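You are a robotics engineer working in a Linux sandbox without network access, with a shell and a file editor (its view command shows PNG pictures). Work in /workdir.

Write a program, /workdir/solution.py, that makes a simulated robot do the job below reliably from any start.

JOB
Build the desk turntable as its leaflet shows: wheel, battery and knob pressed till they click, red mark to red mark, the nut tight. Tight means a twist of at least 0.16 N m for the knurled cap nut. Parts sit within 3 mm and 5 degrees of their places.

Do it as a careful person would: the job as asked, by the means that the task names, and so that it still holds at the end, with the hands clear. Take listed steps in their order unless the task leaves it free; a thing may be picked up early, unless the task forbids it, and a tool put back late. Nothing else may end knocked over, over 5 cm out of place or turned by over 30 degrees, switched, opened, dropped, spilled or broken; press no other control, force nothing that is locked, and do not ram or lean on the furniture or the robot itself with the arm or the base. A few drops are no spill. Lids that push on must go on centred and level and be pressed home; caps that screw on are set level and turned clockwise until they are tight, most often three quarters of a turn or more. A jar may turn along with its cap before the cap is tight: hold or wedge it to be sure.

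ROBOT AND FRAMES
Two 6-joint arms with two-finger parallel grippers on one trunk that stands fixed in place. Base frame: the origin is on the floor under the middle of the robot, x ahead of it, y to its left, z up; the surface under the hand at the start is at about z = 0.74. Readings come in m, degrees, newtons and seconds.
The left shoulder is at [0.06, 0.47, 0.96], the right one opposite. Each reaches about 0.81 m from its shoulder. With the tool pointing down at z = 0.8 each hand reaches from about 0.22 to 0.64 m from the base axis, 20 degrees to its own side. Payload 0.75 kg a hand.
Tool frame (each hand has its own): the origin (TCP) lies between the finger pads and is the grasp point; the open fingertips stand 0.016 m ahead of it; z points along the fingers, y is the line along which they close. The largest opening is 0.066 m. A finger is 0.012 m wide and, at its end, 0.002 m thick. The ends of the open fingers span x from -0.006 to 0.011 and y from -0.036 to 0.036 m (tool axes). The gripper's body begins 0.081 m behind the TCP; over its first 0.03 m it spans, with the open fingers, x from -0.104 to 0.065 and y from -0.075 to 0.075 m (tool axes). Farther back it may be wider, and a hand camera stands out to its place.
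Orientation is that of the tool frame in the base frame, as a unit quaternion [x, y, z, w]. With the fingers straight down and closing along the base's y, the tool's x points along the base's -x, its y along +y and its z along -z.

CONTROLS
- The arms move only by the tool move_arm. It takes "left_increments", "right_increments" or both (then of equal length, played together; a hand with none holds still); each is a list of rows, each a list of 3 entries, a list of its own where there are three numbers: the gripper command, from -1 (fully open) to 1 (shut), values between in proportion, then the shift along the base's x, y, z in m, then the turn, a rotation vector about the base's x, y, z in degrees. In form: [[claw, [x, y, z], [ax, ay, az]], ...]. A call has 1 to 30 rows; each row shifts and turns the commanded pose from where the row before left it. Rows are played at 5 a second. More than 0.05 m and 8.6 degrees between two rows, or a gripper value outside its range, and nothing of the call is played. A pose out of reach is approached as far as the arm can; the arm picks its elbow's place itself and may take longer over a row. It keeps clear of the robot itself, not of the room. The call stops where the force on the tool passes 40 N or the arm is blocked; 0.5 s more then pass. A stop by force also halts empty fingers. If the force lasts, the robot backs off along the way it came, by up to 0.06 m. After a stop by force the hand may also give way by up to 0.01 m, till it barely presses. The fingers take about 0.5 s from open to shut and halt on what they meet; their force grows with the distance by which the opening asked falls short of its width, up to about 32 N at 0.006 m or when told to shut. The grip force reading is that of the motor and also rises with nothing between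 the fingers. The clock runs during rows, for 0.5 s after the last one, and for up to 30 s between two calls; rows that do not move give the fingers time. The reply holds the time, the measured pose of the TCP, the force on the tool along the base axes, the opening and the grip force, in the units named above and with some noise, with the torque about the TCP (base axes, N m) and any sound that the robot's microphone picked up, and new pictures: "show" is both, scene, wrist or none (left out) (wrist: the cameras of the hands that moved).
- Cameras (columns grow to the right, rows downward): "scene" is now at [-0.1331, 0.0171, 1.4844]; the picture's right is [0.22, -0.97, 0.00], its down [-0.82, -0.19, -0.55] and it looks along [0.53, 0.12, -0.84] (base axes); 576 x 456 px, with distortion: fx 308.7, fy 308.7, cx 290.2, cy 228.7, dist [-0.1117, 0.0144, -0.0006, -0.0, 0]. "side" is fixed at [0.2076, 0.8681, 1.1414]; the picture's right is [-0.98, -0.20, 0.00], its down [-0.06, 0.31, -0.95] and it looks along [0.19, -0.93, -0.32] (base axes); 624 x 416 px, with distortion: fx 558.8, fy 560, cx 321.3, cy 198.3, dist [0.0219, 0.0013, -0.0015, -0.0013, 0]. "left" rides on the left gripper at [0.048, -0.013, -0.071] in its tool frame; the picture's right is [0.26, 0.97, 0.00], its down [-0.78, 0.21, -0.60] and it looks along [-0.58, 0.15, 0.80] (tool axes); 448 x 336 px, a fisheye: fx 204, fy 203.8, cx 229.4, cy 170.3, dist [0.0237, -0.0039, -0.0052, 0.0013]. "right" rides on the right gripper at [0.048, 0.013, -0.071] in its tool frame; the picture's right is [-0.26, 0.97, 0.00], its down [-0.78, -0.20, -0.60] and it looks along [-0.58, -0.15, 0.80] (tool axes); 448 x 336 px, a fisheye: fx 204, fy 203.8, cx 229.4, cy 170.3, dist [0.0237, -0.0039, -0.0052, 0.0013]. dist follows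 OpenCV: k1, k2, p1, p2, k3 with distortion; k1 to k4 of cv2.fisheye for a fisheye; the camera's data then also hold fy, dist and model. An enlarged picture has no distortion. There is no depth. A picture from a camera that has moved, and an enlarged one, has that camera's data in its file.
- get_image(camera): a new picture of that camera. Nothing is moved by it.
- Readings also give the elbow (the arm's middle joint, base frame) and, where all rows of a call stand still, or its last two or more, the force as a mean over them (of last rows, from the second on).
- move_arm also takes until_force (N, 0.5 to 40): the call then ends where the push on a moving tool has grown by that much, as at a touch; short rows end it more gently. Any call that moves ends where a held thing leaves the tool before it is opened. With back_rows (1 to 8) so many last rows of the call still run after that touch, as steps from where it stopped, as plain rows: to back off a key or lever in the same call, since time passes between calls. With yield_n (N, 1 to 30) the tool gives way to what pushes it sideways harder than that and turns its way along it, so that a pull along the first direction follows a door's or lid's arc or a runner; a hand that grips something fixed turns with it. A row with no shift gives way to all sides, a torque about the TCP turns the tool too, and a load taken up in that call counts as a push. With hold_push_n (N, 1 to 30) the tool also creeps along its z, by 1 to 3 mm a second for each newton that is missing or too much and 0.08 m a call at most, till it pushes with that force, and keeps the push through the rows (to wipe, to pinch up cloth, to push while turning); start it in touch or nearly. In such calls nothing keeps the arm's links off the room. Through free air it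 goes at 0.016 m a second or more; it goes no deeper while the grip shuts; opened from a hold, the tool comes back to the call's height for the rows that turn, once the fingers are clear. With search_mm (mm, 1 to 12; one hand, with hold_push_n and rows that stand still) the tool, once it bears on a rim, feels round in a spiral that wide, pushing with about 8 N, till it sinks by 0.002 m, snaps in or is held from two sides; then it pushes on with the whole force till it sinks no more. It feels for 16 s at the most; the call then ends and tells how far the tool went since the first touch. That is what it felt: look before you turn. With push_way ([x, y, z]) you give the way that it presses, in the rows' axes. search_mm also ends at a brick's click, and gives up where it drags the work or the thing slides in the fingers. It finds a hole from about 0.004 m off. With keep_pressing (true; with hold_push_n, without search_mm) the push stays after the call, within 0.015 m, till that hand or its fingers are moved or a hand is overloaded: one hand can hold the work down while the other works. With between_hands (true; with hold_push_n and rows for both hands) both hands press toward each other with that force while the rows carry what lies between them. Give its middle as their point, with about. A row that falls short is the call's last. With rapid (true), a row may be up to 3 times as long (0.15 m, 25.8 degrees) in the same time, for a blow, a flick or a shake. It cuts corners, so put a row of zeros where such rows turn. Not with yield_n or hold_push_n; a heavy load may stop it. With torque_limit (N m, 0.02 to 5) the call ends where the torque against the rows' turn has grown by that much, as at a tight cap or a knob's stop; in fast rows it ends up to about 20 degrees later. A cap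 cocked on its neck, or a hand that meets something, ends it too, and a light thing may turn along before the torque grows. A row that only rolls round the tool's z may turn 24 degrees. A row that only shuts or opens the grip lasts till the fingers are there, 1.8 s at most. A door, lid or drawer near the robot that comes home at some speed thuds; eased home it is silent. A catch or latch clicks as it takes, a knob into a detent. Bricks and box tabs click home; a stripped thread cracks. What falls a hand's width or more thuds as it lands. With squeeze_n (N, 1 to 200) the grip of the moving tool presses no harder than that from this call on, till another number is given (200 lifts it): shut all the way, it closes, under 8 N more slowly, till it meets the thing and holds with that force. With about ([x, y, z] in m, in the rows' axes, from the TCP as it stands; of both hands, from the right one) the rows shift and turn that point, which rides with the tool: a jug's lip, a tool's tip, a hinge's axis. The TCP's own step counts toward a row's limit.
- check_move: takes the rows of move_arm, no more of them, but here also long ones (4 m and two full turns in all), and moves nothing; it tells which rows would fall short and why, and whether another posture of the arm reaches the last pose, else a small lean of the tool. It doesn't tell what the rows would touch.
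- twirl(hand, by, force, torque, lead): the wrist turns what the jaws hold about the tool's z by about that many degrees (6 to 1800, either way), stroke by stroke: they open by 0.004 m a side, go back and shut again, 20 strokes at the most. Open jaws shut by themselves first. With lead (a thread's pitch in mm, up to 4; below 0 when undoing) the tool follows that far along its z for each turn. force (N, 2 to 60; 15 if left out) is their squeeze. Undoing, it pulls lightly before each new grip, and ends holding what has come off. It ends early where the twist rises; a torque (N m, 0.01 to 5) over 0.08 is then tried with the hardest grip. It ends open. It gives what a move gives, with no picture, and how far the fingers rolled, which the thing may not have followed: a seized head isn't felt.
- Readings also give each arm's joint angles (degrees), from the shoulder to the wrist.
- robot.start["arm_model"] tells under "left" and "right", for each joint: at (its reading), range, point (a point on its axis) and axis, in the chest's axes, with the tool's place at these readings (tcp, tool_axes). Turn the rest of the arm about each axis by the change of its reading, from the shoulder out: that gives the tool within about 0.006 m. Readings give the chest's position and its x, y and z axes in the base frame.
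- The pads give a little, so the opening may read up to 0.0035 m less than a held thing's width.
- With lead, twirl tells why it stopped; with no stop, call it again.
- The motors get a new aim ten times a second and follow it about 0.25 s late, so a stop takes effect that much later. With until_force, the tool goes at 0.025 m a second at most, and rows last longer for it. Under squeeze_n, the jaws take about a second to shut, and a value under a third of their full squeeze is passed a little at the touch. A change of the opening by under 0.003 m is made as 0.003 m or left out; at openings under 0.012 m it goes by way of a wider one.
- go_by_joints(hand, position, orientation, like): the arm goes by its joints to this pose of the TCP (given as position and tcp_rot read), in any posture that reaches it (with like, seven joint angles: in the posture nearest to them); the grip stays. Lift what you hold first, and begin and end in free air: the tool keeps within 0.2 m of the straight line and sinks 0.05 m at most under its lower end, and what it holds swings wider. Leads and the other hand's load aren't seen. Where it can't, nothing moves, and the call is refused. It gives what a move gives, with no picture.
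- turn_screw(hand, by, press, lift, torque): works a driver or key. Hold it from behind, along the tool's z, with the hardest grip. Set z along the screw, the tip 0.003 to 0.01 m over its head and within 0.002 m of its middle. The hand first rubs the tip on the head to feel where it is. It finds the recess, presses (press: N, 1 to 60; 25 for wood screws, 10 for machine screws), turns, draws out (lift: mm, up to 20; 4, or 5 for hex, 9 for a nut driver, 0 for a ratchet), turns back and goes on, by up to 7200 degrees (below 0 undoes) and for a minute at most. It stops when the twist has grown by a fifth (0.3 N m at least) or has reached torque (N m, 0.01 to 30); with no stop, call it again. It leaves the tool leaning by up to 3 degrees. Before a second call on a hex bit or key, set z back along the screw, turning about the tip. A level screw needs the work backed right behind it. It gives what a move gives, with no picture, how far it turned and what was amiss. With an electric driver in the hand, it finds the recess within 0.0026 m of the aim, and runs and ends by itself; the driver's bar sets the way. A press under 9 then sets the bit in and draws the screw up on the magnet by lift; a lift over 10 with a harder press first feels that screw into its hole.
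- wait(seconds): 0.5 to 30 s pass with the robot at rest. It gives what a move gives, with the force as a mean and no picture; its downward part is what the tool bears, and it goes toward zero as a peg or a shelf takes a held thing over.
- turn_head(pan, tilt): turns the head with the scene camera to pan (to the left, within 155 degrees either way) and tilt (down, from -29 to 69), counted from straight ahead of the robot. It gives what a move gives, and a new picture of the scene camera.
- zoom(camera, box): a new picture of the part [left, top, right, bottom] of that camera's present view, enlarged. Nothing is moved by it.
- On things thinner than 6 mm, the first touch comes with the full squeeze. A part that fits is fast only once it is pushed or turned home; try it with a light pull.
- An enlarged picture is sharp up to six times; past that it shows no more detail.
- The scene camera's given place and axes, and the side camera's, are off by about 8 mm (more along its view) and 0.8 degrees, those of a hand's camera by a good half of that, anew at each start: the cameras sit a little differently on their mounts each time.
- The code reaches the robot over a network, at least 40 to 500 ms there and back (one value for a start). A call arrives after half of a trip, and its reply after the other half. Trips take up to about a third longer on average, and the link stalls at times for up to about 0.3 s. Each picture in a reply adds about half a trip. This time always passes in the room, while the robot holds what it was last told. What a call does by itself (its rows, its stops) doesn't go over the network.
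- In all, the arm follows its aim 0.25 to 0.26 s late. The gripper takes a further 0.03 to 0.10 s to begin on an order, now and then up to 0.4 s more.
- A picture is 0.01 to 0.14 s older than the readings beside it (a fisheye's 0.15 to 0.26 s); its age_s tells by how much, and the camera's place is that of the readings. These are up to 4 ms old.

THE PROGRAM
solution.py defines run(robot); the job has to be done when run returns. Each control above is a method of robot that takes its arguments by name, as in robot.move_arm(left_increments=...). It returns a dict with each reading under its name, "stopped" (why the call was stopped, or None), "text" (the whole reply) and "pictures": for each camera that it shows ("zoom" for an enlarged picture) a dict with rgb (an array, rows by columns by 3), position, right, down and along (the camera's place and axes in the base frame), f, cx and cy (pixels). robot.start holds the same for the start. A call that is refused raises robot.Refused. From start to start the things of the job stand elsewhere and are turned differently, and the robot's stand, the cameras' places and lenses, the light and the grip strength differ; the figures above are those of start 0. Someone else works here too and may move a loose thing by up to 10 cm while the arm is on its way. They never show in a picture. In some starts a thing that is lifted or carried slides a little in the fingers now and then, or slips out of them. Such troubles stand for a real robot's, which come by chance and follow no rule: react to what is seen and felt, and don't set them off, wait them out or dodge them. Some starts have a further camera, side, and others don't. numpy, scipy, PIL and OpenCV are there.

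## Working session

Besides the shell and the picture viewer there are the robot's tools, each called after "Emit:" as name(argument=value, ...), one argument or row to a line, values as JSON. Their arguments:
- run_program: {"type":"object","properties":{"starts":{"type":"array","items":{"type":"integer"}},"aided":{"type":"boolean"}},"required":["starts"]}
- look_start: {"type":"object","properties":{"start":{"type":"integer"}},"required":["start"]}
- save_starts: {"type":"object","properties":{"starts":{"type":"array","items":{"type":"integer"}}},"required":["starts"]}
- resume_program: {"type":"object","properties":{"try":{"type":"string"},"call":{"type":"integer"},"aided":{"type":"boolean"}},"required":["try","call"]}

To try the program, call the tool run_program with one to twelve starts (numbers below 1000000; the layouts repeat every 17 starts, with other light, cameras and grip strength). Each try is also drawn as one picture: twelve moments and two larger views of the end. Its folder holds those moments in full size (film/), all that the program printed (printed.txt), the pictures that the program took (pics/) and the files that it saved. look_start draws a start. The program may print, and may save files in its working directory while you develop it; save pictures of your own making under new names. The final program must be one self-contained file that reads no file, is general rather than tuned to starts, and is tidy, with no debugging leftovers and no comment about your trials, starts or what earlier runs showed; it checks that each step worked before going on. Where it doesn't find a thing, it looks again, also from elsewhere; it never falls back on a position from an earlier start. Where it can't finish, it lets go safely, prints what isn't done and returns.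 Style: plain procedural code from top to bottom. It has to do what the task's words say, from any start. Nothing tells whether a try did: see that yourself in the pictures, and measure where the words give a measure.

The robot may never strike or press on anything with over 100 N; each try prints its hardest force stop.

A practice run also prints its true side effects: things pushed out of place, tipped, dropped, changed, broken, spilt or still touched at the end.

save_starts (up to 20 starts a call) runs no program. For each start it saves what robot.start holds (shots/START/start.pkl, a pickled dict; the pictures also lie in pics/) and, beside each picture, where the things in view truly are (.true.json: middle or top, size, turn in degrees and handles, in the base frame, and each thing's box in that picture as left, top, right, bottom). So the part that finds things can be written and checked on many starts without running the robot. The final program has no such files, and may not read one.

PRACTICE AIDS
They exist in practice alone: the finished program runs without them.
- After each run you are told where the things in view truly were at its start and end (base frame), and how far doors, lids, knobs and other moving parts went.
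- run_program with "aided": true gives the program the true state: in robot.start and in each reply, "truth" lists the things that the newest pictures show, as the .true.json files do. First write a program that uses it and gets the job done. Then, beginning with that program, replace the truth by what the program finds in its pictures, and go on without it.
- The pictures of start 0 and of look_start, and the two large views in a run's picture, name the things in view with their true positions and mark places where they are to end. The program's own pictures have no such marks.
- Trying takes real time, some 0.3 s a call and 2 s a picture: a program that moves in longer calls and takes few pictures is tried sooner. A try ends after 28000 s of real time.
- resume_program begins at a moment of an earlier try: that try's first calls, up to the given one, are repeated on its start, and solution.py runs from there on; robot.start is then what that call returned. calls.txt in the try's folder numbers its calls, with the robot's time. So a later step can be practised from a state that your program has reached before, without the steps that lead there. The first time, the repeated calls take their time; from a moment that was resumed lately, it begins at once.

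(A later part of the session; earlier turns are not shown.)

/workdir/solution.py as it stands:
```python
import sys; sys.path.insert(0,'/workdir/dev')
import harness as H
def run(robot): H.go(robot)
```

```bash
cd /workdir; sed -n 1601,1980p dev/main.py
```

```text
            press(robot, hand, target, force)


def wind_back(robot, hand):
    """Rolls the wrist back to the start of a stroke."""
    roll(robot, hand, SIDE[hand] * ARMS[hand]['joints'][5] - SWING, 23)


def wiggle_in(robot, hand, rim):
    """Sets the part on a rim and circles there under a light push. Tells whether it has sunk in."""
    glide(robot, hand, rim, pace=2)
    circling = [apply(turn(2, 60 * k), [f / 2, 0, -f]) for k, f in enumerate(np.linspace(2, 4.5, 20))]
    bear_down(robot, hand, rim, circling + [-4.5 * UP] * 3)
    return height_over(hand, rim) < 0


def lower_in(robot, hand, kind, target, wiggling):
    """Lowers the part into its seat. Tells whether it got past the rim, and the spindle's shoulder."""
    for rim in (ENTRY[kind], ENTRY[kind] - 10.5)[:2 if kind in ('bearing', 'platter') else 1]:
        if wiggling and not wiggle_in(robot, hand, raised(target, rim - 1)):
            return False
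        glide(robot, hand, raised(target, rim - 6.5), pace=3)
        if height_over(hand, target) > rim - 3:
            return False
    return glide(robot, hand, target, pace=5)


def start_thread(robot, hand, target):
    """Sets the nut on the spindle and gives it one stroke. Tells whether the thread has drawn it down."""
    glide(robot, hand, raised(target, ENTRY['nut'] - 3), pace=2, push=-UP)
    before = height_over(hand, target)
    roll(robot, hand, SWING + SIDE[hand] * ARMS[hand]['joints'][5], 12)
    return height_over(hand, target) < min(before - 0.6, ENTRY['nut'] - 0.5)


def leaning(target, seat, corner, share, inset, height):
    """The tool's pose that tips the battery onto one of its corners, that far from the pocket's corner."""
    R, (x, y) = seat[:3, :3], corner
    step = np.r_[R @ [-inset * x, -inset * y, height], R @ [-4.5 * y * share, 10 * x * share, 0]]
    return twisted(target, step, apply(seat, [11 * x, 25 * y, 0]))


def hook_in(robot, hand, target, seat, attempt):
    """The battery's pocket has no lead-in: dips one corner in, pushes it into the pocket's corner,
    rights the battery there and presses. Tells whether it went down."""
    clicks, choices = WORLD['clicks'], [(1, 1), (-1, 1), (1, -1), (-1, -1)]
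    tools = np.array([leaning(target, seat, corner, 1, 0, 2) for corner in choices])
    costs = strain(hand, 'battery', tools, slack=8) + crowding(tools, ARMS[hand]['width'] - PLAY, reliefs(but=None))
    corner = choices[np.argsort(costs)[attempt % max(np.isfinite(costs).sum(), 1)]]
    settle(robot, hand, leaning(target, seat, corner, 1, 3, 10), within=1.2, tries=4)
    glide(robot, hand, leaning(target, seat, corner, 1, 3, -1), pace=3)
    path = [joints_for(hand, leaning(target, seat, corner, share, 0, -1)) for share in np.linspace(1, 0, 8)]
    way = np.sign(joints_for(hand, leaning(target, seat, corner, 1, 0, -6)) - path[0]) * [0, 1, 1, 0, 0, 0]
    pushes = [seat[:3, :3] @ [corner[0] * force, corner[1] * force, -2] for force in (0.5, 1, 1.5, 1.8)]
    play(robot, hand, [command_for(hand, path[0], way, push) for push in pushes])
    follow(robot, hand, path, pushes[-1])
    press(robot, hand, target, 15)
    return WORLD['clicks'] > clicks or height_over(hand, target) < 2.5


def insert(robot, hand, step):
    """Lines the held part up over its seat and puts it in. If it lands on the rim, tries again round about.
    Returns the tool's pose at the seat, or None if that fails."""
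    kind, seat = STEPS[step]
    for attempt in range(14):
        if kind == 'nut':
            wind_back(robot, hand)
        target = aim(robot, hand, step)
        if target is None:
            return None
        over = shift(apply(turn(2, 137.5 * attempt), [0.7 * np.sqrt(max(attempt - 1, 0)), 0, 0])) @ target
        if not settle(robot, hand, raised(over, ENTRY[kind] + 3), within=2 if kind == 'battery' else 0.6, tries=6):
            return None
        if kind == 'battery':
            entered = hook_in(robot, hand, target, THINGS['base'] @ seat, attempt)
        elif kind == 'nut':
            entered = start_thread(robot, hand, over)
        else:
            entered = lower_in(robot, hand, kind, over, wiggling=attempt > 0)
        if entered:
            return target
        glide(robot, hand, pose(tool_pose(hand)[:3, :3], over[:3, 3] + (ENTRY[kind] + 8) * UP))
    return None


def check_seat(robot, hand, step):
    """Looks at a part on the base. Returns its pose, or None if it is not seen, and whether it sits in its place.
    The motor has to fit well, since its outline is much the same when it lies on its side."""
    kind, seat = STEPS[step]
    view = find_base(robot, hand, seat, moved(SHAPES[kind], THINGS['base'] @ seat)['solids'])
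    if view is None:
        return None, False
    place, blinds = THINGS['base'] @ seat, moved(shape_of('base'), THINGS['base'])['solids']
    X, quality = best_of(fit(SHAPES[kind], raised(place, height), [view], (1, 1, 5, 4, 4, 4), blinds, (8, 4, 3, 3))
                         for height in (0, 3, 7, 12))
    if quality < 0.4:
        return None, False
    X = read_label(X, view, place) if kind == 'battery' else X
    error = offset(X, nearest_alike(kind, place, X), middle_of(kind, place))
    seated = norm(error[:2]) < 2.2 and -4 < error[2] < 2.3 and norm(error[3:]) < 5
    return X, seated and (kind != 'motor' or quality > 0.65)


def over_nut(hand, X):
    """The tool's pose for turning the nut at pose X: upright, the fingertips clear of the platter's hub."""
    tips = np.r_[X[:2, 3], max(X[2, 3] + 3, THINGS['base'][2, 3] + 75.5)]
    return nearest_alike('nut', shift(tips) @ UPSIDE_DOWN, tool_pose(hand)) @ shift([-1.5, 0, -17])


def find_nut(robot, hand, X):
    """Looks between the open fingers for the nut at pose X. Tells whether it stands on the spindle."""
    ARMS[hand]['held'] = inv(tool_pose(hand)) @ X
    if not find_held(robot, hand, least=0.5):
        return False
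    X = held_pose(hand)
    return 66 < X[2, 3] - THINGS['base'][2, 3] < 86 and angle_between(X[:3, 2], UP) < 10


def grip_nut(robot, hand, seat):
    """Lets go of the nut, rolls back, and takes hold of it again in its middle. Tells whether it is on the spindle."""
    arm, X = ARMS[hand], held_pose(hand)
    set_jaws(robot, hand, arm['width'] + PLAY, 3)
    wind_back(robot, hand)
    if not find_nut(robot, hand, X):
        glide(robot, hand, raised(tool_pose(hand), 30))
        find_base(robot, hand, seat, ())
        X = THINGS['base'] @ seat
        settle(robot, hand, raised(over_nut(hand, X), 22), within=1.5)
        if not any(find_nut(robot, hand, raised(X, height)) for height in (0, 7)):
            return False
    X = held_pose(hand)
    settle(robot, hand, over_nut(hand, X), within=1, tries=5)
    arm['held'] = inv(tool_pose(hand)) @ X
    arm['held'][1, 3] = 0
    set_jaws(robot, hand, 0, 4)
    return gripping(hand) and arm['opening'] < arm['width'] + 2.5


def twist_nut(robot, hand):
    """Turns the nut on in short steps, bearing down so that the base stays.
    Returns the twist that it takes; that is the peak, since the pads slip from rib to rib."""
    follow(robot, hand, [ARMS[hand]['joints']], push=-4 * UP)
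    twists = []
    while len(twists) < 4 and sum(twists[-2:]) < 0.54:
        twists.append(abs(roll(robot, hand, 6, 4)[hand + '_wrist_torque'][2]))
    follow(robot, hand, [ARMS[hand]['joints']] * 2)
    return np.mean(sorted(twists)[-2:])


def tighten(robot, hand, seat):
    """Screws the nut down, stroke by stroke. Tells whether it is tight; None if it has come off the spindle.
    The twist read at the end of a free stroke is the wrist's own friction."""
    arm, frictions, snug = ARMS[hand], [0.04], False
    for _ in range(15):
        if not any(grip_nut(robot, hand, seat) for _ in range(3)):
            return None
        follow(robot, hand, [arm['joints']], still=0)
        if snug:
            twist = twist_nut(robot, hand) - np.mean(frictions)
            if twist > TIGHT:
                return True
            snug = twist > 0.08
        else:
            stroke = roll(robot, hand, SWING + SIDE[hand] * arm['joints'][5], 12, torque_limit=0.12)
            twist = stroke[hand + '_wrist_torque'][2]
            snug = bool(stroke['stopped']) or abs(twist) > 0.13
            frictions += [] if snug else [twist]
    return False


def tap_home(robot, hand, kind, X, clicks):
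    """Presses with the shut fingertips on a part that stands at pose X, not quite home."""
    middle = middle_of(kind, X)
    top = np.r_[middle[:2], corners(kind, X)[:, 2].max()]
    T = pointing(heading(top - shoulder(hand)), lean(hand, top))
    target = shift(top - apply(T, [2.5, 0, 17])) @ T
    ARMS[hand]['claw'] = claw_for(12)
    travel(robot, hand, raised(target, 8))
    settle(robot, hand, raised(target, 4), within=1.5, tries=2)
    glide(robot, hand, target, pace=3)
    press_home(robot, hand, target, kind, clicks)
    let_go(robot, hand, rise=HOVER + 15)


def audit(robot, steps):
    """Looks at the parts of these steps from aslant, in doubt from both sides.
    One that is out of its place is to be fitted again."""
    doubtful = dict.fromkeys(steps)
    for hand in SIDE:
        if doubtful:
            park(robot, OTHER[hand])
            travel(robot, hand, viewpoint(hand, apply(THINGS['base'], 30 * UP), 0, 25, 260))
        for step in list(doubtful):
            name = WORLD['done'].pop(step)
            doubtful[step], seated = check_seat(robot, hand, step)
            WORLD['done'][step] = name
            if seated:
                del doubtful[step]
    for step, X in doubtful.items():
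        name = WORLD['done'].pop(step)
        if X is not None:
            THINGS[name] = X


def click_home(robot, hand, step, clicks):
    """Presses again on a part that has not clicked yet. Tells whether it has then."""
    for _ in range(3):
        if WORLD['clicks'] == clicks and (X := check_seat(robot, hand, step)[0]) is not None:
            tap_home(robot, hand, STEPS[step][0], X, clicks)
    return WORLD['clicks'] > clicks


def mount(robot, hand, step):
    """Fits the held part and checks it. A part that does not go in stays in the hand."""
    (kind, seat), name, clicks = STEPS[step], ARMS[hand]['part'], WORLD['clicks']
    target = insert(robot, hand, step)
    if target is None:
        return
    if kind == 'nut':
        tight = tighten(robot, hand, seat)
        let_go(robot, hand)
        if tight is not None:
            WORLD['done'][step] = name
            WORLD['doubts'][step] = None if tight else 'the nut is not tight'
        return
    press_home(robot, hand, target, kind, clicks)
    let_go(robot, hand, rise=max(HOVER, ENTRY[kind] + 10))
    if kind in CLICKING:
        fast = click_home(robot, hand, step, clicks)
        WORLD['doubts'][step] = None if fast else f'the {kind} has not clicked'
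    else:
        fast = check_seat(robot, hand, step)[1]
    WORLD['done'][step] = name
    if not fast:
        audit(robot, [step])


def advance(robot, name, step, stand=None, shunned=None):
    """Makes one move with a part: to its seat if that can be done, else to a better place on the table."""
    kind, seat = STEPS[step]
    move = pick(robot, name, (THINGS['base'] if stand is None else stand) @ seat, shunned)
    if move is None:
        return
    hand, arm, place = move['hand'], ARMS[move['hand']], move['place']
    if (glide(robot, hand, raised(tool_pose(hand), 15), pace=6, still=0)
            and carry(robot, hand, raised(move['put'], ENTRY[kind] + 14 if place is None else 25))):
        mount(robot, hand, step) if place is None else set_down(robot, hand, place)
    elif gripping(hand) and norm((tool_pose(hand) - move['pick'])[:2, 3]) < 40:
        arm['setbacks'].append(move['pick'])
        set_down(robot, hand, move['pose'])
    if arm['part'] and gripping(hand):
        arm['setbacks'].append(move['put'])
    elif arm['part']:
        let_go(robot, hand)


def clear(robot, names, stand, shunned):
    """Takes the first of these parts that can be moved out of the shunned cells. Tells whether there was one."""
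    for name in names:
        steps = [step for step, (kind, _) in enumerate(STEPS) if kind == kind_of(name)]
        if steps and plan(name, stand @ STEPS[steps[0]][1], shunned):
            advance(robot, name, steps[0], stand, shunned)
            return True
    return False


def pull_base(robot, stand):
    """Slides the base by its spindle to its new stand."""
    move = pick(robot, 'base', stand)
    if move is not None:
        hand = move['hand']
        here = tool_pose(hand)
        target = shift((stand - held_pose(hand))[:3, 3] * [1, 1, 0]) @ here
        glide(robot, hand, target, pace=8, push=3 * unit((target - here)[:3, 3]))
        follow(robot, hand, [ARMS[hand]['joints']] * 2)
        THINGS['base'] = on_table(*held_pose(hand)[:2, 3], heading(held_pose(hand)[:, 0]))
        let_go(robot, hand, rise=60)


# ---------------------------------------------------------------- the job

PATIENCE = 16   # moves in a row that may pass without a further part being fitted


def wake(robot):
    WORLD.update({'done': {}, 'doubts': {}, 'clicks': 0, 'gazes': 0, 'head fix': np.eye(4), 'calibrated': False,
                  'last seen': {}, 'in vain': {}, 'picked': set(), 'strayed': set(), 'stuck': []})
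    for hand in SIDE:
        ARMS[hand] = {'zero': np.zeros(6), 'trim': np.zeros(6), 'claw': -1, 'part': None, 'setbacks': [],
                      'eye fix': np.eye(4), 'lens': robot.start['pictures'][hand]}
    note(robot.start)
    for hand, arm in ARMS.items():
        arm.update(eye=inv(tool_pose(hand)) @ camera_pose(arm['lens']), command=arm['read'])
        jump(robot, hand, PARKED)
    shift_gaze(robot)


def steps_due():
    return [step for step in range(len(STEPS)) if step not in WORLD['done']]


def make_room(robot, name, seat):
    """Looks closely at a part that no grip seems to suit. If still none does, moves one of its neighbours away."""
    kind = kind_of(name)
    middle = middle_of(kind, THINGS[name])
    if not examine(robot, name):
        return
    if plan(name, THINGS['base'] @ seat):
        return advance(robot, name, steps_due()[0])
    near = norm((GROUND - middle)[..., :2], axis=2) < SIZES[kind] + 40
    if not clear(robot, [other for other in in_the_way(near) if other != name], THINGS['base'], near):
        shift_gaze(robot)


def fit_next_part(robot):
    """Moves the part that is due toward its seat; one that lies nowhere may be in its seat already.
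    What the platter will cover is checked before, and the guard at the end."""
    step = steps_due()[0]
    kind, seat = STEPS[step]
    names = [name for name in THINGS if kind_of(name) == kind]
    moves = {name: move for name in names if (move := plan(name, THINGS['base'] @ seat))}
    if moves:
        advance(robot, min(moves, key=lambda name: moves[name]['cost']), step)
    elif names:
        make_room(robot, names[0], seat)
    elif kind != 'nut':
        WORLD['done'][step] = next(name for name in missing() if kind_of(name) == kind)
        audit(robot, [step])
    due = [STEPS[step][0] for step in steps_due()]
    if step in WORLD['done'] and due[:1] in (['platter'], []):
        kinds = ('roller', 'bearing') if due else ('guard',)
        audit(robot, [step for step in WORLD['done'] if STEPS[step][0] in kinds])


def next_move(robot):
    """Looks over the table and does the one thing that is due."""
    survey(robot)
    for hand in SIDE:
        if ARMS[hand]['part']:
            return put_aside(robot, hand)
    ahead = steps_due()[:None if WORLD['gazes'] < 2 else 1] if WORLD['calibrated'] else []
    wanted = ['base'] + [STEPS[step][0] for step in ahead]
    if any(kind_of(name) in wanted for name in missing()):
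        shift_gaze(robot)
        survey(robot)
        if WORLD['calibrated']:
            look_around(robot, wanted)
    if 'base' not in THINGS:
        return
    if not WORLD['calibrated']:
        WORLD['calibrated'] = calibrate(robot)
        return THINGS.clear()
    stand = choose_stand() if awkwardness(THINGS['base']) > 3 else THINGS['base']
    if stand is THINGS['base'] or not plan('base', stand):
        return fit_next_part(robot)
    way = corridor(THINGS['base'], stand)
    names = [name for name in in_the_way(way) if name not in WORLD['stuck']]
    if not names:
        pull_base(robot, stand)
    elif not clear(robot, names, stand, way | footprint([stand], 25)):
        WORLD['stuck'] += names


def run(robot):
    wake(robot)
    most, idle = 0, 0
    while steps_due() and idle < PATIENCE:
        try:
            next_move(robot)
        except Exception as error:
            print('A move was broken off:', repr(error))
        idle = 0 if len(WORLD['done']) > most else idle + 1
        most = max(most, len(WORLD['done']))
    for hand in SIDE:
        if ARMS[hand]['part']:
            put_aside(robot, hand)
        park(robot, hand)
    faults = [*filter(None, WORLD['doubts'].values()), *[f'the {STEPS[step][0]} is not fitted' for step in steps_due()]]
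    print('Not done: ' + '; '.join(faults) + '.' if faults else 'The turntable is built.')
```

```bash
cd /workdir; cp dev/main.py solution.py; awk 'length>120' solution.py | wc -l; python3 -m pyflakes solution.py 2>&1 | head; cat chk.py
```

```text
0
python3.13: No module named pyflakes
import sys,numpy as np
sys.path.insert(0,'dev'); import main as M
# order: base(x y yaw) 3 rollers(x y z yaw) bearing motor(yaw) platter guard(yaw) wheel nut battery(yaw) knob
def check(s,txt):
    v=[list(map(float,p.split())) for p in txt.split(';')]
    B=M.on_table(*v[0]); Bi=np.linalg.inv(B); worst=0; wa=0; zs=[]
    kinds=['roller']*3+['bearing','motor','platter','guard','wheel','nut','battery','knob']
    Z=dict(roller=770,bearing=769,motor=768,wheel=786,platter=797,nut=820,guard=783,knob=765,battery=763)
    for k,p in zip(kinds,v[1:]):
        seats=[S for kk,S in M.STEPS if kk==k]; loc=M.apply(Bi,[p[0],p[1],0])[:2]
        S=min(seats,key=lambda S:np.linalg.norm(S[:2,3]-loc)); worst=max(worst,np.linalg.norm(S[:2,3]-loc)); zs.append(p[2]-Z[k])
        if len(p)>3:
            per={'roller':180,'motor':90}.get(k,360); ref=v[0][2]+(M.heading(S[:,2]) if k=='roller' else 0)
            wa=max(wa,abs((p[3]-ref+per/2)%per-per/2))
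    print(s,'xy %.1f'%worst,'yaw %.0f'%wa,'dz',min(zs),max(zs))
for l in sys.stdin:
    if l.strip(): check(*l.split(':'))
```

Emit:
run_program(
  starts=[135,136,137,138,139,140,141,142,143,144,145,146],
)

```text
start 135: the program ran to its end; ended at 928 s after 557 calls; force stops 0; side effects: none; picture: runs/036_start135/film.png
truly, at the start (base frame, m): turntable base middle [0.536, -0.021, 0.781], turned -86.0 degrees; roller middle [0.33, -0.054, 0.752], turned 31.0 degrees; roller middle [0.341, 0.228, 0.752], turned 90.0 degrees; roller middle [0.36, 0.077, 0.752], turned -29.0 degrees; brass bearing middle [0.333, 0.008, 0.754], turned -22.0 degrees; stepper motor middle [0.293, 0.088, 0.76], turned 42.0 degrees; dotted platter middle [0.525, -0.303, 0.755], turned -174.0 degrees; wheel guard middle [0.409, -0.094, 0.768], turned -177.0 degrees; drive wheel middle [0.389, 0.216, 0.747], turned 48.0 degrees; knurled cap nut middle [0.414, 0.069, 0.748], turned -44.0 degrees; battery pack middle [0.414, -0.196, 0.751], turned 7.0 degrees; speed knob middle [0.358, -0.127, 0.75], turned 85.0 degrees; roller holder middle [0.523, 0.185, 0.756], turned -90.0 degrees; white plug middle [0.3, -0.429, 0.746], turned 0.0 degrees; white plug middle [0.346, -0.429, 0.746], turned 0.0 degrees; green plug middle [0.405, -0.429, 0.745], turned 0.0 degrees
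truly, at the end (base frame, m): turntable base middle [0.326, -0.139, 0.781], turned -76.0 degrees; roller middle [0.364, -0.109, 0.77], turned -16.0 degrees; roller middle [0.28, -0.13, 0.77], turned 44.0 degrees; roller middle [0.303, -0.046, 0.77], turned -76.0 degrees; brass bearing middle [0.315, -0.095, 0.769], turned 9.0 degrees; stepper motor middle [0.336, -0.178, 0.768], turned 14.0 degrees; dotted platter middle [0.315, -0.096, 0.797], turned 167.0 degrees; wheel guard middle [0.338, -0.188, 0.783], turned -76.0 degrees; drive wheel middle [0.336, -0.178, 0.786], turned 152.0 degrees; knurled cap nut middle [0.315, -0.095, 0.82], turned 147.0 degrees; battery pack middle [0.375, -0.23, 0.763], turned -76.0 degrees; speed knob middle [0.304, -0.248, 0.765], turned 108.0 degrees; white plug middle [0.3, -0.429, 0.746], turned 0.0 degrees; white lead middle [0.323, -0.543, 0.743]; white plug middle [0.346, -0.429, 0.746], turned 0.0 degrees; green plug middle [0.405, -0.429, 0.745], turned 0.0 degrees
The turntable is built.

start 136: the program ran to its end; ended at 964 s after 579 calls; force stops 0; side effects: none; picture: runs/036_start136/film.png
truly, at the start (base frame, m): turntable base middle [0.54, 0.07, 0.781], turned -92.0 degrees; roller middle [0.498, 0.353, 0.752], turned -3.0 degrees; roller middle [0.425, 0.349, 0.752], turned 26.0 degrees; roller middle [0.439, 0.22, 0.753], turned 10.0 degrees; brass bearing middle [0.367, 0.147, 0.754], turned -140.0 degrees; stepper motor middle [0.395, 0.082, 0.76], turned -71.0 degrees; dotted platter middle [0.503, -0.162, 0.755], turned -92.0 degrees; wheel guard middle [0.373, -0.142, 0.768], turned -143.0 degrees; drive wheel middle [0.315, -0.06, 0.747], turned 167.0 degrees; knurled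 cap nut middle [0.288, -0.01, 0.748], turned 14.0 degrees; battery pack middle [0.385, 0.009, 0.751], turned -29.0 degrees; speed knob middle [0.302, 0.171, 0.75], turned 161.0 degrees; roller holder middle [0.485, 0.28, 0.756], turned -86.0 degrees; white plug middle [0.3, -0.329, 0.746], turned 0.0 degrees; white plug middle [0.346, -0.329, 0.746], turned 0.0 degrees; green plug middle [0.405, -0.329, 0.745], turned 0.0 degrees
truly, at the end (base frame, m): turntable base middle [0.354, 0.067, 0.781], turned -50.0 degrees; roller middle [0.294, 0.139, 0.77], turned -50.0 degrees; roller middle [0.374, 0.11, 0.77], turned 9.0 degrees; roller middle [0.308, 0.054, 0.77], turned -110.0 degrees; brass bearing middle [0.325, 0.101, 0.769], turned -143.0 degrees; stepper motor middle [0.379, 0.036, 0.768], turned 40.0 degrees; dotted platter middle [0.325, 0.101, 0.797], turned -57.0 degrees; wheel guard middle [0.386, 0.028, 0.783], turned -50.0 degrees; drive wheel middle [0.379, 0.036, 0.786], turned 118.0 degrees; knurled cap nut middle [0.325, 0.101, 0.82], turned 162.0 degrees; battery pack middle [0.437, 0.006, 0.763], turned -50.0 degrees; speed knob middle [0.381, -0.041, 0.765], turned -133.0 degrees; white lead middle [0.323, -0.443, 0.743]; blue plug middle [0.3, -0.584, 0.745], turned 0.0 degrees; blue plug middle [0.346, -0.584, 0.745], turned 0.0 degrees; copper heat sink middle [0.458, 0.55, 0.757], turned -84.0 degrees
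The turntable is built.

start 137: the program ran to its end; ended at 970 s after 520 calls; force stops 0; side effects: none; picture: runs/036_start137/film.png
truly, at the start (base frame, m): turntable base middle [0.5, 0.032, 0.781], turned -78.0 degrees; roller middle [0.489, 0.255, 0.764], turned -30.0 degrees; roller middle [0.349, 0.093, 0.752], turned 148.0 degrees; roller middle [0.444, 0.256, 0.764], turned -12.0 degrees; brass bearing middle [0.358, 0.183, 0.754], turned 6.0 degrees; stepper motor middle [0.35, 0.234, 0.76], turned -71.0 degrees; dotted platter middle [0.505, -0.222, 0.755], turned -102.0 degrees; wheel guard middle [0.317, -0.039, 0.768], turned -76.0 degrees; drive wheel middle [0.244, 0.205, 0.747], turned -89.0 degrees; knurled cap nut middle [0.242, 0.264, 0.748], turned 97.0 degrees; battery pack middle [0.325, -0.111, 0.751], turned 120.0 degrees; speed knob middle [0.275, -0.172, 0.75], turned -175.0 degrees; roller holder middle [0.486, 0.23, 0.756], turned -88.0 degrees; copper heat sink middle [0.408, 0.5, 0.757], turned -84.0 degrees; hood screw middle [0.546, 0.507, 0.757], turned -90.0 degrees; laser module middle [0.408, 0.57, 0.761], turned -90.0 degrees
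truly, at the end (base frame, m): turntable base middle [0.338, 0.032, 0.781], turned -80.0 degrees; roller middle [0.378, 0.059, 0.77], turned -19.0 degrees; roller middle [0.321, 0.125, 0.77], turned 100.0 degrees; roller middle [0.292, 0.043, 0.77], turned -140.0 degrees; brass bearing middle [0.33, 0.076, 0.769], turned -16.0 degrees; stepper motor middle [0.346, -0.008, 0.768], turned -170.0 degrees; dotted platter middle [0.33, 0.076, 0.797], turned -94.0 degrees; wheel guard middle [0.347, -0.017, 0.783], turned -80.0 degrees; drive wheel middle [0.346, -0.008, 0.786], turned 87.0 degrees; knurled cap nut middle [0.33, 0.076, 0.82], turned 173.0 degrees; battery pack middle [0.381, -0.062, 0.763], turned -80.0 degrees; speed knob middle [0.309, -0.075, 0.765], turned -136.0 degrees; copper heat sink middle [0.408, 0.5, 0.757], turned -84.0 degrees; white lead middle [0.273, -0.494, 0.743]; laser module middle [0.408, 0.57, 0.761], turned -90.0 degrees; green lead middle [0.378, -0.494, 0.743]
The turntable is built.

start 138: the program ran to its end; ended at 1032 s after 565 calls; force stops 0; side effects: none; picture: runs/036_start138/film.png
truly, at the start (base frame, m): turntable base middle [0.534, -0.006, 0.781], turned -105.0 degrees; roller middle [0.337, 0.104, 0.752], turned 78.0 degrees; roller middle [0.295, 0.096, 0.752], turned -108.0 degrees; roller middle [0.54, 0.245, 0.752], turned 138.0 degrees; brass bearing middle [0.374, 0.176, 0.754], turned 161.0 degrees; stepper motor middle [0.311, 0.219, 0.76], turned 100.0 degrees; dotted platter middle [0.576, -0.263, 0.755], turned -81.0 degrees; wheel guard middle [0.339, -0.088, 0.768], turned -102.0 degrees; drive wheel middle [0.35, 0.035, 0.747], turned 95.0 degrees; knurled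 cap nut middle [0.3, -0.258, 0.748], turned -19.0 degrees; battery pack middle [0.444, -0.284, 0.751], turned 27.0 degrees; speed knob middle [0.38, -0.163, 0.75], turned -127.0 degrees; white plug middle [0.346, -0.429, 0.746], turned 0.0 degrees; green plug middle [0.405, -0.429, 0.745], turned 0.0 degrees; white plug middle [0.3, -0.429, 0.746], turned 0.0 degrees; green plug middle [0.451, -0.429, 0.745], turned 0.0 degrees
truly, at the end (base frame, m): turntable base middle [0.334, -0.139, 0.781], turned -106.0 degrees; roller middle [0.381, -0.132, 0.77], turned 134.0 degrees; roller middle [0.36, -0.049, 0.77], turned -106.0 degrees; roller middle [0.298, -0.108, 0.77], turned -166.0 degrees; brass bearing middle [0.347, -0.096, 0.769], turned -174.0 degrees; stepper motor middle [0.323, -0.178, 0.768], turned 74.0 degrees; dotted platter middle [0.347, -0.096, 0.797], turned -112.0 degrees; wheel guard middle [0.32, -0.187, 0.783], turned -106.0 degrees; drive wheel middle [0.323, -0.178, 0.786], turned -15.0 degrees; knurled cap nut middle [0.347, -0.096, 0.82], turned -120.0 degrees; battery pack middle [0.33, -0.242, 0.763], turned -106.0 degrees; speed knob middle [0.26, -0.222, 0.765], turned -136.0 degrees; white plug middle [0.3, -0.429, 0.746], turned 0.0 degrees; white lead middle [0.323, -0.543, 0.743]; white plug middle [0.346, -0.429, 0.746], turned 0.0 degrees; green plug middle [0.405, -0.429, 0.745], turned 0.0 degrees
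The turntable is built.

start 139: the program ran to its end; ended at 1178 s after 598 calls; force stops 0; side effects: none; picture: runs/036_start139/film.png
truly, at the start (base frame, m): turntable base middle [0.493, 0.116, 0.781], turned -92.0 degrees; roller middle [0.273, 0.14, 0.752], turned 128.0 degrees; roller middle [0.34, 0.108, 0.752], turned -111.0 degrees; roller middle [0.349, 0.27, 0.764], turned -52.0 degrees; brass bearing middle [0.35, 0.39, 0.754], turned -129.0 degrees; stepper motor middle [0.359, -0.001, 0.76], turned -82.0 degrees; dotted platter middle [0.447, -0.149, 0.755], turned 161.0 degrees; wheel guard middle [0.325, 0.048, 0.768], turned -90.0 degrees; drive wheel middle [0.245, 0.207, 0.747], turned -145.0 degrees; knurled cap nut middle [0.269, -0.017, 0.748], turned 116.0 degrees; battery pack middle [0.302, -0.151, 0.751], turned 116.0 degrees; speed knob middle [0.262, -0.086, 0.75], turned 27.0 degrees; green plug middle [0.401, -0.279, 0.745], turned 0.0 degrees; green plug middle [0.355, -0.279, 0.745], turned 0.0 degrees; white plug middle [0.296, -0.279, 0.746], turned 0.0 degrees; white plug middle [0.25, -0.279, 0.746], turned 0.0 degrees
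truly, at the end (base frame, m): turntable base middle [0.329, 0.064, 0.781], turned -79.0 degrees; roller middle [0.311, 0.157, 0.77], turned 101.0 degrees; roller middle [0.367, 0.092, 0.77], turned 161.0 degrees; roller middle [0.283, 0.076, 0.77], turned -139.0 degrees; brass bearing middle [0.32, 0.108, 0.769], turned -154.0 degrees; stepper motor middle [0.336, 0.025, 0.768], turned -79.0 degrees; dotted platter middle [0.32, 0.108, 0.797], turned 112.0 degrees; wheel guard middle [0.338, 0.015, 0.783], turned -79.0 degrees; drive wheel middle [0.336, 0.025, 0.786], turned -89.0 degrees; knurled cap nut middle [0.32, 0.109, 0.82], turned -111.0 degrees; battery pack middle [0.372, -0.029, 0.763], turned -79.0 degrees; speed knob middle [0.3, -0.043, 0.765], turned -37.0 degrees; blue plug middle [0.296, -0.534, 0.745], turned 0.0 degrees; red plug middle [0.355, -0.534, 0.746], turned 0.0 degrees; blue plug middle [0.25, -0.534, 0.745], turned 0.0 degrees; red plug middle [0.401, -0.534, 0.746], turned 0.0 degrees
The turntable is built.

start 140: the program ran to its end; ended at 1000 s after 591 calls; force stops 0; side effects: none; picture: runs/036_start140/film.png
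truly, at the start (base frame, m): turntable base middle [0.566, 0.008, 0.781], turned -90.0 degrees; roller middle [0.61, 0.177, 0.764], turned 145.0 degrees; roller middle [0.493, 0.17, 0.764], turned 58.0 degrees; roller middle [0.44, 0.242, 0.752], turned -133.0 degrees; brass bearing middle [0.306, 0.173, 0.754], turned 122.0 degrees; stepper motor middle [0.349, 0.003, 0.76], turned -89.0 degrees; dotted platter middle [0.59, -0.273, 0.755], turned 101.0 degrees; wheel guard middle [0.423, -0.02, 0.768], turned -36.0 degrees; drive wheel middle [0.436, 0.097, 0.747], turned 172.0 degrees; knurled cap nut middle [0.405, -0.214, 0.748], turned 159.0 degrees; battery pack middle [0.445, -0.155, 0.751], turned 82.0 degrees; speed knob middle [0.317, -0.174, 0.75], turned -130.0 degrees; white plug middle [0.346, -0.429, 0.746], turned 0.0 degrees; white plug middle [0.3, -0.429, 0.746], turned 0.0 degrees; green plug middle [0.405, -0.429, 0.745], turned 0.0 degrees; green plug middle [0.451, -0.429, 0.745], turned 0.0 degrees
truly, at the end (base frame, m): turntable base middle [0.345, 0.002, 0.781], turned -55.0 degrees; roller middle [0.299, -0.006, 0.77], turned 65.0 degrees; roller middle [0.369, 0.044, 0.77], turned 5.0 degrees; roller middle [0.291, 0.08, 0.77], turned 125.0 degrees; brass bearing middle [0.319, 0.039, 0.769], turned 124.0 degrees; stepper motor middle [0.368, -0.03, 0.768], turned -145.0 degrees; dotted platter middle [0.319, 0.039, 0.797], turned 120.0 degrees; wheel guard middle [0.374, -0.038, 0.783], turned -55.0 degrees; drive wheel middle [0.368, -0.03, 0.786], turned 86.0 degrees; knurled cap nut middle [0.319, 0.039, 0.82], turned 17.0 degrees; battery pack middle [0.423, -0.065, 0.763], turned -54.0 degrees; speed knob middle [0.363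, -0.107, 0.765], turned -82.0 degrees; white plug middle [0.3, -0.429, 0.746], turned 0.0 degrees; white lead middle [0.323, -0.544, 0.743]; white plug middle [0.346, -0.429, 0.746], turned 0.0 degrees; green plug middle [0.405, -0.429, 0.745], turned 0.0 degrees
The turntable is built.

start 141: the program ran to its end; ended at 1016 s after 580 calls; force stops 0; side effects: none; picture: runs/036_start141/film.png
truly, at the start (base frame, m): turntable base middle [0.517, 0.01, 0.781], turned -92.0 degrees; roller middle [0.369, 0.088, 0.752], turned -62.0 degrees; roller middle [0.628, -0.086, 0.752], turned -71.0 degrees; roller middle [0.561, 0.242, 0.752], turned 54.0 degrees; brass bearing middle [0.328, 0.219, 0.754], turned 115.0 degrees; stepper motor middle [0.644, -0.017, 0.76], turned 141.0 degrees; dotted platter middle [0.579, -0.27, 0.755], turned -167.0 degrees; wheel guard middle [0.328, -0.097, 0.768], turned -57.0 degrees; drive wheel middle [0.316, 0.118, 0.747], turned -159.0 degrees; knurled cap nut middle [0.307, 0.038, 0.748], turned 54.0 degrees; battery pack middle [0.351, -0.29, 0.751], turned 104.0 degrees; speed knob middle [0.329, -0.213, 0.75], turned 28.0 degrees; green plug middle [0.405, -0.429, 0.745], turned 0.0 degrees; white plug middle [0.346, -0.429, 0.746], turned 0.0 degrees; roller holder middle [0.523, 0.185, 0.756], turned -90.0 degrees; green plug middle [0.451, -0.429, 0.745], turned 0.0 degrees
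truly, at the end (base frame, m): turntable base middle [0.369, -0.135, 0.781], turned -88.0 degrees; roller middle [0.366, -0.039, 0.77], turned -88.0 degrees; roller middle [0.326, -0.116, 0.77], turned 32.0 degrees; roller middle [0.412, -0.113, 0.77], turned 152.0 degrees; brass bearing middle [0.368, -0.09, 0.769], turned 162.0 degrees; stepper motor middle [0.371, -0.175, 0.768], turned -178.0 degrees; dotted platter middle [0.368, -0.09, 0.797], turned -180.0 degrees; wheel guard middle [0.371, -0.184, 0.783], turned -88.0 degrees; drive wheel middle [0.371, -0.175, 0.786], turned -35.0 degrees; knurled cap nut middle [0.368, -0.09, 0.82], turned -113.0 degrees; battery pack middle [0.398, -0.234, 0.764], turned -88.0 degrees; speed knob middle [0.325, -0.236, 0.765], turned 34.0 degrees; white plug middle [0.3, -0.429, 0.746], turned 0.0 degrees; white lead middle [0.323, -0.543, 0.743]; white plug middle [0.346, -0.429, 0.746], turned 0.0 degrees; green plug middle [0.405, -0.429, 0.745], turned 0.0 degrees
The turntable is built.

start 142: the program ran to its end; ended at 920 s after 525 calls; force stops 0; side effects: none; picture: runs/036_start142/film.png
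truly, at the start (base frame, m): turntable base middle [0.537, 0.007, 0.781], turned -89.0 degrees; roller middle [0.456, 0.242, 0.751], turned 17.0 degrees; roller middle [0.382, 0.248, 0.752], turned 151.0 degrees; roller middle [0.302, 0.188, 0.752], turned -103.0 degrees; brass bearing middle [0.413, -0.01, 0.754], turned -4.0 degrees; stepper motor middle [0.361, -0.223, 0.76], turned 15.0 degrees; dotted platter middle [0.532, -0.262, 0.755], turned -38.0 degrees; wheel guard middle [0.345, -0.112, 0.768], turned 85.0 degrees; drive wheel middle [0.401, 0.122, 0.747], turned 141.0 degrees; knurled cap nut middle [0.339, 0.018, 0.748], turned -88.0 degrees; battery pack middle [0.368, -0.319, 0.751], turned 42.0 degrees; speed knob middle [0.424, 0.041, 0.75], turned -110.0 degrees; white plug middle [0.3, -0.429, 0.746], turned 0.0 degrees; white plug middle [0.346, -0.429, 0.746], turned 0.0 degrees; green plug middle [0.405, -0.429, 0.745], turned 0.0 degrees; roller holder middle [0.561, 0.201, 0.756], turned -88.0 degrees
truly, at the end (base frame, m): turntable base middle [0.347, 0.037, 0.781], turned -90.0 degrees; roller middle [0.304, 0.057, 0.77], turned 30.0 degrees; roller middle [0.347, 0.132, 0.77], turned 89.0 degrees; roller middle [0.391, 0.057, 0.77], turned -30.0 degrees; brass bearing middle [0.347, 0.082, 0.769], turned -66.0 degrees; stepper motor middle [0.347, -0.003, 0.768], turned 0.0 degrees; dotted platter middle [0.347, 0.082, 0.797], turned -40.0 degrees; wheel guard middle [0.347, -0.013, 0.783], turned -90.0 degrees; drive wheel middle [0.347, -0.003, 0.786], turned 76.0 degrees; knurled cap nut middle [0.347, 0.082, 0.82], turned 76.0 degrees; battery pack middle [0.372, -0.063, 0.763], turned -90.0 degrees; speed knob middle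 [0.299, -0.063, 0.765], turned -55.0 degrees; white plug middle [0.3, -0.429, 0.746], turned 0.0 degrees; white lead middle [0.323, -0.543, 0.743]; white plug middle [0.346, -0.429, 0.746], turned 0.0 degrees; green plug middle [0.405, -0.429, 0.745], turned 0.0 degrees
The turntable is built.

start 143: the program ran to its end; ended at 952 s after 554 calls; force stops 0; side effects: none; picture: runs/036_start143/film.png
truly, at the start (base frame, m): turntable base middle [0.523, -0.015, 0.781], turned -90.0 degrees; roller middle [0.351, 0.06, 0.752], turned 175.0 degrees; roller middle [0.637, 0.11, 0.752], turned -12.0 degrees; roller middle [0.433, 0.226, 0.752], turned 32.0 degrees; brass bearing middle [0.321, 0.169, 0.754], turned -29.0 degrees; stepper motor middle [0.295, 0.049, 0.76], turned 33.0 degrees; dotted platter middle [0.526, -0.237, 0.755], turned 98.0 degrees; wheel guard middle [0.321, -0.032, 0.768], turned 36.0 degrees; drive wheel middle [0.375, 0.083, 0.747], turned 10.0 degrees; knurled cap nut middle [0.393, -0.049, 0.748], turned 64.0 degrees; battery pack middle [0.311, -0.347, 0.751], turned -171.0 degrees; speed knob middle [0.381, -0.232, 0.75], turned 90.0 degrees; roller holder middle [0.5, 0.182, 0.756], turned -87.0 degrees; copper heat sink middle [0.458, 0.45, 0.757], turned -84.0 degrees; white plug middle [0.3, -0.429, 0.746], turned 0.0 degrees; white plug middle [0.346, -0.429, 0.746], turned 0.0 degrees
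truly, at the end (base frame, m): turntable base middle [0.359, 0.029, 0.781], turned -67.0 degrees; roller middle [0.322, 0.116, 0.77], turned 113.0 degrees; roller middle [0.391, 0.065, 0.77], turned -7.0 degrees; roller middle [0.312, 0.03, 0.77], turned 53.0 degrees; brass bearing middle [0.342, 0.071, 0.769], turned -23.0 degrees; stepper motor middle [0.375, -0.008, 0.768], turned 23.0 degrees; dotted platter middle [0.341, 0.07, 0.797], turned 92.0 degrees; wheel guard middle [0.379, -0.017, 0.783], turned -67.0 degrees; drive wheel middle [0.375, -0.008, 0.786], turned 124.0 degrees; knurled cap nut middle [0.342, 0.07, 0.82], turned -69.0 degrees; battery pack middle [0.422, -0.053, 0.763], turned -67.0 degrees; speed knob middle [0.355, -0.082, 0.765], turned 137.0 degrees; white lead middle [0.323, -0.543, 0.743]; white plug middle [0.3, -0.429, 0.746], turned 0.0 degrees; white plug middle [0.346, -0.429, 0.746], turned 0.0 degrees; laser module middle [0.458, 0.52, 0.761], turned -90.0 degrees
The turntable is built.

start 144: the program ran to its end; ended at 872 s after 519 calls; force stops 0; side effects: none; picture: runs/036_start144/film.png
truly, at the start (base frame, m): turntable base middle [0.544, -0.074, 0.781], turned -76.0 degrees; roller middle [0.36, 0.087, 0.752], turned -20.0 degrees; roller middle [0.382, 0.187, 0.752], turned -162.0 degrees; roller middle [0.608, 0.187, 0.752], turned 17.0 degrees; brass bearing middle [0.298, 0.164, 0.754], turned 25.0 degrees; stepper motor middle [0.379, -0.22, 0.76], turned -160.0 degrees; dotted platter middle [0.53, -0.316, 0.755], turned -167.0 degrees; wheel guard middle [0.366, -0.323, 0.768], turned 58.0 degrees; drive wheel middle [0.33, 0.108, 0.747], turned 134.0 degrees; knurled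 cap nut middle [0.343, 0.01, 0.748], turned 99.0 degrees; battery pack middle [0.382, -0.06, 0.751], turned 166.0 degrees; speed knob middle [0.383, -0.128, 0.75], turned -41.0 degrees; roller holder middle [0.523, 0.135, 0.756], turned -90.0 degrees; copper heat sink middle [0.458, 0.4, 0.757], turned -84.0 degrees; white plug middle [0.3, -0.479, 0.746], turned 0.0 degrees; white plug middle [0.346, -0.479, 0.746], turned 0.0 degrees
truly, at the end (base frame, m): turntable base middle [0.399, -0.113, 0.781], turned -44.0 degrees; roller middle [0.331, -0.048, 0.77], turned -44.0 degrees; roller middle [0.415, -0.068, 0.77], turned 16.0 degrees; roller middle [0.355, -0.131, 0.77], turned 76.0 degrees; brass bearing middle [0.367, -0.082, 0.769], turned 77.0 degrees; stepper motor middle [0.428, -0.141, 0.768], turned -134.0 degrees; dotted platter middle [0.367, -0.082, 0.797], turned -119.0 degrees; wheel guard middle [0.435, -0.148, 0.783], turned -44.0 degrees; drive wheel middle [0.428, -0.141, 0.786], turned 31.0 degrees; knurled cap nut middle [0.367, -0.082, 0.82], turned 154.0 degrees; battery pack middle [0.488, -0.165, 0.763], turned -44.0 degrees; speed knob middle [0.438, -0.217, 0.765], turned 22.0 degrees; white plug middle [0.3, -0.479, 0.746], turned 0.0 degrees; white plug middle [0.346, -0.479, 0.746], turned 0.0 degrees; green plug middle [0.405, -0.479, 0.745], turned 0.0 degrees; white lead middle [0.323, -0.594, 0.743]
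The turntable is built.

start 145: the program ran to its end; ended at 910 s after 544 calls; force stops 0; side effects: none; picture: runs/036_start145/film.png
truly, at the start (base frame, m): turntable base middle [0.484, -0.009, 0.781], turned -81.0 degrees; roller middle [0.325, -0.019, 0.752], turned -98.0 degrees; roller middle [0.51, 0.236, 0.752], turned 71.0 degrees; roller middle [0.296, 0.061, 0.752], turned 167.0 degrees; brass bearing middle [0.337, 0.227, 0.754], turned -109.0 degrees; stepper motor middle [0.303, 0.132, 0.76], turned 114.0 degrees; dotted platter middle [0.498, -0.281, 0.755], turned -9.0 degrees; wheel guard middle [0.328, -0.12, 0.768], turned -80.0 degrees; drive wheel middle [0.262, 0.234, 0.747], turned -52.0 degrees; knurled cap nut middle [0.267, 0.011, 0.748], turned -41.0 degrees; battery pack middle [0.316, -0.183, 0.751], turned -106.0 degrees; speed knob middle [0.317, -0.25, 0.75], turned -159.0 degrees; roller holder middle [0.473, 0.185, 0.756], turned -90.0 degrees
truly, at the end (base frame, m): turntable base middle [0.36, 0.002, 0.781], turned -83.0 degrees; roller middle [0.4, 0.027, 0.77], turned -23.0 degrees; roller middle [0.315, 0.017, 0.77], turned 37.0 degrees; roller middle [0.349, 0.096, 0.77], turned 97.0 degrees; brass bearing middle [0.355, 0.046, 0.769], turned -135.0 degrees; stepper motor middle [0.365, -0.038, 0.768], turned 7.0 degrees; dotted platter middle [0.355, 0.047, 0.797], turned -7.0 degrees; wheel guard middle [0.366, -0.048, 0.783], turned -83.0 degrees; drive wheel middle [0.365, -0.038, 0.786], turned 13.0 degrees; knurled cap nut middle [0.355, 0.047, 0.82], turned 84.0 degrees; battery pack middle [0.396, -0.095, 0.763], turned -84.0 degrees; speed knob middle [0.324, -0.103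, 0.765], turned -140.0 degrees; laser module middle [0.408, 0.52, 0.761], turned -90.0 degrees; copper heat sink middle [0.408, 0.45, 0.757], turned -84.0 degrees; white plug middle [0.296, -0.429, 0.746], turned 0.0 degrees; green plug middle [0.355, -0.429, 0.745], turned 0.0 degrees
The turntable is built.

start 146: the program ran to its end; ended at 1149 s after 592 calls; force stops 0; side effects: none; picture: runs/036_start146/film.png
truly, at the start (base frame, m): turntable base middle [0.556, -0.02, 0.781], turned -88.0 degrees; roller middle [0.369, 0.202, 0.752], turned 79.0 degrees; roller middle [0.431, 0.194, 0.752], turned 90.0 degrees; roller middle [0.346, 0.063, 0.752], turned 177.0 degrees; brass bearing middle [0.28, 0.19, 0.754], turned -93.0 degrees; stepper motor middle [0.535, 0.241, 0.76], turned -61.0 degrees; dotted platter middle [0.539, -0.269, 0.755], turned -141.0 degrees; wheel guard middle [0.353, -0.173, 0.768], turned 54.0 degrees; drive wheel middle [0.399, 0.128, 0.747], turned 134.0 degrees; knurled cap nut middle [0.411, -0.014, 0.748], turned -10.0 degrees; battery pack middle [0.394, -0.256, 0.751], turned -164.0 degrees; speed knob middle [0.444, -0.094, 0.75], turned 74.0 degrees; roller holder middle [0.536, 0.175, 0.756], turned -90.0 degrees; white plug middle [0.346, -0.429, 0.746], turned 0.0 degrees; green plug middle [0.405, -0.429, 0.745], turned 0.0 degrees; white plug middle [0.3, -0.429, 0.746], turned 0.0 degrees
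truly, at the end (base frame, m): turntable base middle [0.356, -0.083, 0.781], turned -47.0 degrees; roller middle [0.374, -0.039, 0.77], turned 13.0 degrees; roller middle [0.311, -0.098, 0.77], turned 73.0 degrees; roller middle [0.291, -0.014, 0.77], turned 133.0 degrees; brass bearing middle [0.325, -0.05, 0.769], turned -47.0 degrees; stepper motor middle [0.383, -0.113, 0.768], turned -47.0 degrees; dotted platter middle [0.325, -0.05, 0.797], turned -96.0 degrees; wheel guard middle [0.39, -0.12, 0.783], turned -47.0 degrees; drive wheel middle [0.383, -0.113, 0.786], turned 161.0 degrees; knurled cap nut middle [0.325, -0.05, 0.82], turned -150.0 degrees; battery pack middle [0.442, -0.139, 0.763], turned -47.0 degrees; speed knob middle [0.389, -0.189, 0.765], turned 60.0 degrees; white plug middle [0.3, -0.429, 0.746], turned 0.0 degrees; white plug middle [0.346, -0.429, 0.746], turned 0.0 degrees; white lead middle [0.323, -0.544, 0.743]; green plug middle [0.405, -0.429, 0.745], turned 0.0 degrees
The turntable is built.
```

```bash
cd /workdir; python3 chk.py <<'E'
135:326 -139 -76;364 -109 770 -16;280 -130 770 44;303 -46 770 -76;315 -95 769;336 -178 768 14;315 -96 797;338 -188 783 -76;336 -178 786;315 -95 820;375 -230 763 -76;304 -248 765
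136:354 67 -50;294 139 770 -50;374 110 770 9;308 54 770 -110;325 101 769;379 36 768 40;325 101 797;386 28 783 -50;379 36 786;325 101 820;437 6 763 -50;381 -41 765
137:338 32 -80;378 59 770 -19;321 125 770 100;292 43 770 -140;330 76 769;346 -8 768 -170;330 76 797;347 -17 783 -80;346 -8 786;330 76 820;381 -62 763 -80;309 -75 765
138:334 -139 -106;381 -132 770 134;360 -49 770 -106;298 -108 770 -166;347 -96 769;323 -178 768 74;347 -96 797;320 -187 783 -106;323 -178 786;347 -96 820;330 -242 763 -106;260 -222 765
139:329 64 -79;311 157 770 101;367 92 770 161;283 76 770 -139;320 108 769;336 25 768 -79;320 108 797;338 15 783 -79;336 25 786;320 109 820;372 -29 763 -79;300 -43 765
140:345 2 -55;299 -6 770 65;369 44 770 5;291 80 770 125;319 39 769;368 -30 768 -145;319 39 797;374 -38 783 -55;368 -30 786;319 39 820;423 -65 763 -54;363 -107 765
141:369 -135 -88;366 -39 770 -88;326 -116 770 32;412 -113 770 152;368 -90 769;371 -175 768 -178;368 -90 797;371 -184 783 -88;371 -175 786;368 -90 820;398 -234 764 -88;325 -236 765
142:347 37 -90;304 57 770 30;347 132 770 89;391 57 770 -30;347 82 769;347 -3 768 0;347 82 797;347 -13 783 -90;347 -3 786;347 82 820;372 -63 763 -90;299 -63 765
143:359 29 -67;322 116 770 113;391 65 770 -7;312 30 770 53;342 71 769;375 -8 768 23;341 70 797;379 -17 783 -67;375 -8 786;342 70 820;422 -53 763 -67;355 -82 765
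144:399 -113 -44;331 -48 770 -44;415 -68 770 16;355 -131 770 76;367 -82 769;428 -141 768 -134;367 -82 797;435 -148 783 -44;428 -141 786;367 -82 820;488 -165 763 -44;438 -217 765
145:360 2 -83;400 27 770 -23;315 17 770 37;349 96 770 97;355 46 769;365 -38 768 7;355 47 797;366 -48 783 -83;365 -38 786;355 47 820;396 -95 763 -84;324 -103 765
146:356 -83 -47;374 -39 770 13;311 -98 770 73;291 -14 770 133;325 -50 769;383 -113 768 -47;325 -50 797;390 -120 783 -47;383 -113 786;325 -50 820;442 -139 763 -47;389 -189 765
E
ls runs/036_start135; head -c 1500 runs/036_start135/calls.txt; echo; tail -n 3 runs/036_start135/calls.txt | cut -c1-400; cat runs/036_start135/printed.txt
```

```text
135 xy 0.9 yaw 0 dz 0.0 0.0
136 xy 1.3 yaw 1 dz 0.0 0.0
137 xy 1.2 yaw 1 dz 0.0 0.0
138 xy 1.3 yaw 0 dz 0.0 0.0
139 xy 1.0 yaw 0 dz 0.0 0.0
140 xy 1.0 yaw 1 dz 0.0 0.0
141 xy 1.1 yaw 0 dz 0.0 1.0
142 xy 0.7 yaw 1 dz 0.0 0.0
143 xy 1.1 yaw 0 dz 0.0 0.0
144 xy 1.0 yaw 0 dz 0.0 0.0
145 xy 1.3 yaw 1 dz 0.0 0.0
146 xy 0.7 yaw 0 dz 0.0 0.0
calls.txt
film
film.png
pics
printed.txt
solution.py
1 1.9 s go_by_joints
2 3.8 s go_by_joints
3 4.9 s turn_head
4 5.0 s zoom
5 5.1 s zoom
6 5.6 s zoom
7 6.1 s zoom
8 6.5 s zoom
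9 7.0 s zoom
10 7.4 s zoom
11 8.2 s zoom
12 8.5 s zoom
13 8.9 s zoom
14 10.1 s zoom
15 11.0 s zoom
16 11.8 s zoom
17 12.5 s zoom
18 13.2 s zoom
19 18.0 s move_arm
20 19.6 s move_arm
21 19.7 s zoom
22 21.3 s move_arm
23 21.3 s zoom
24 22.9 s move_arm
25 23.0 s zoom
26 23.2 s zoom
27 27.1 s move_arm
28 27.1 s zoom
29 31.2 s move_arm
30 31.2 s zoom
31 35.7 s move_arm
32 35.8 s zoom
33 37.3 s move_arm
34 39.4 s go_by_joints
35 44.0 s move_arm
36 45.6 s move_arm
37 45.6 s zoom
38 47.2 s move_arm
39 47.3 s zoom
40 48.9 s move_arm
41 49.0 s zoom
42 49.2 s zoom
43 52.9 s move_arm
44 52.9 s zoom
45 57.4 s move_arm
46 57.4 s zoom
47 61.5 s move_arm
48 61.6 s zoom
49 63.0 s move_arm
50 64.7 s go_by_joints
51 64.8 s zoom
52 65.1 s zoom
53 65.2 s zoom
54 65.7 s zoom
55 66.2 s zoom
56 66.6 s zoom
57 67.1 s zoom
58 67.5 s zoom
59 68.1 s zoom
60 68.4 s zoom
61 68.9 s zoom
62 70.0 s zoom
63 70.8 s zoom
64 71.6 s zoom
65 72.4 s zoom
66 73.0 s zoom
67 80.3 s move_arm
68 80.4 s zoom
69 82.3 s move_arm
70 84.0 s move_arm
71 85.8 s move_arm
72 87.2 s move_arm
73 91.0 s move_arm
74 91.0 s zoom
75 93.1 s move_arm
76 94.7 s move_arm
77 96.6 s move_arm
78 98.0 s move_arm
79 99.9 s go_by_joints
80 100.0 s zoom
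81 100.1 s zoom
82 108.3 s move_arm
83 108.4 s zoom
84 110.1 s move_arm
85 111.4 s move_arm
86 113.2 s move_arm
87 115.0 s move_arm
88 116.4 s move_arm
89 121.8 s move_arm

555 924.0 s zoom
556 925.6 s move_arm
557 927.9 s go_by_joints
The turntable is built.
```

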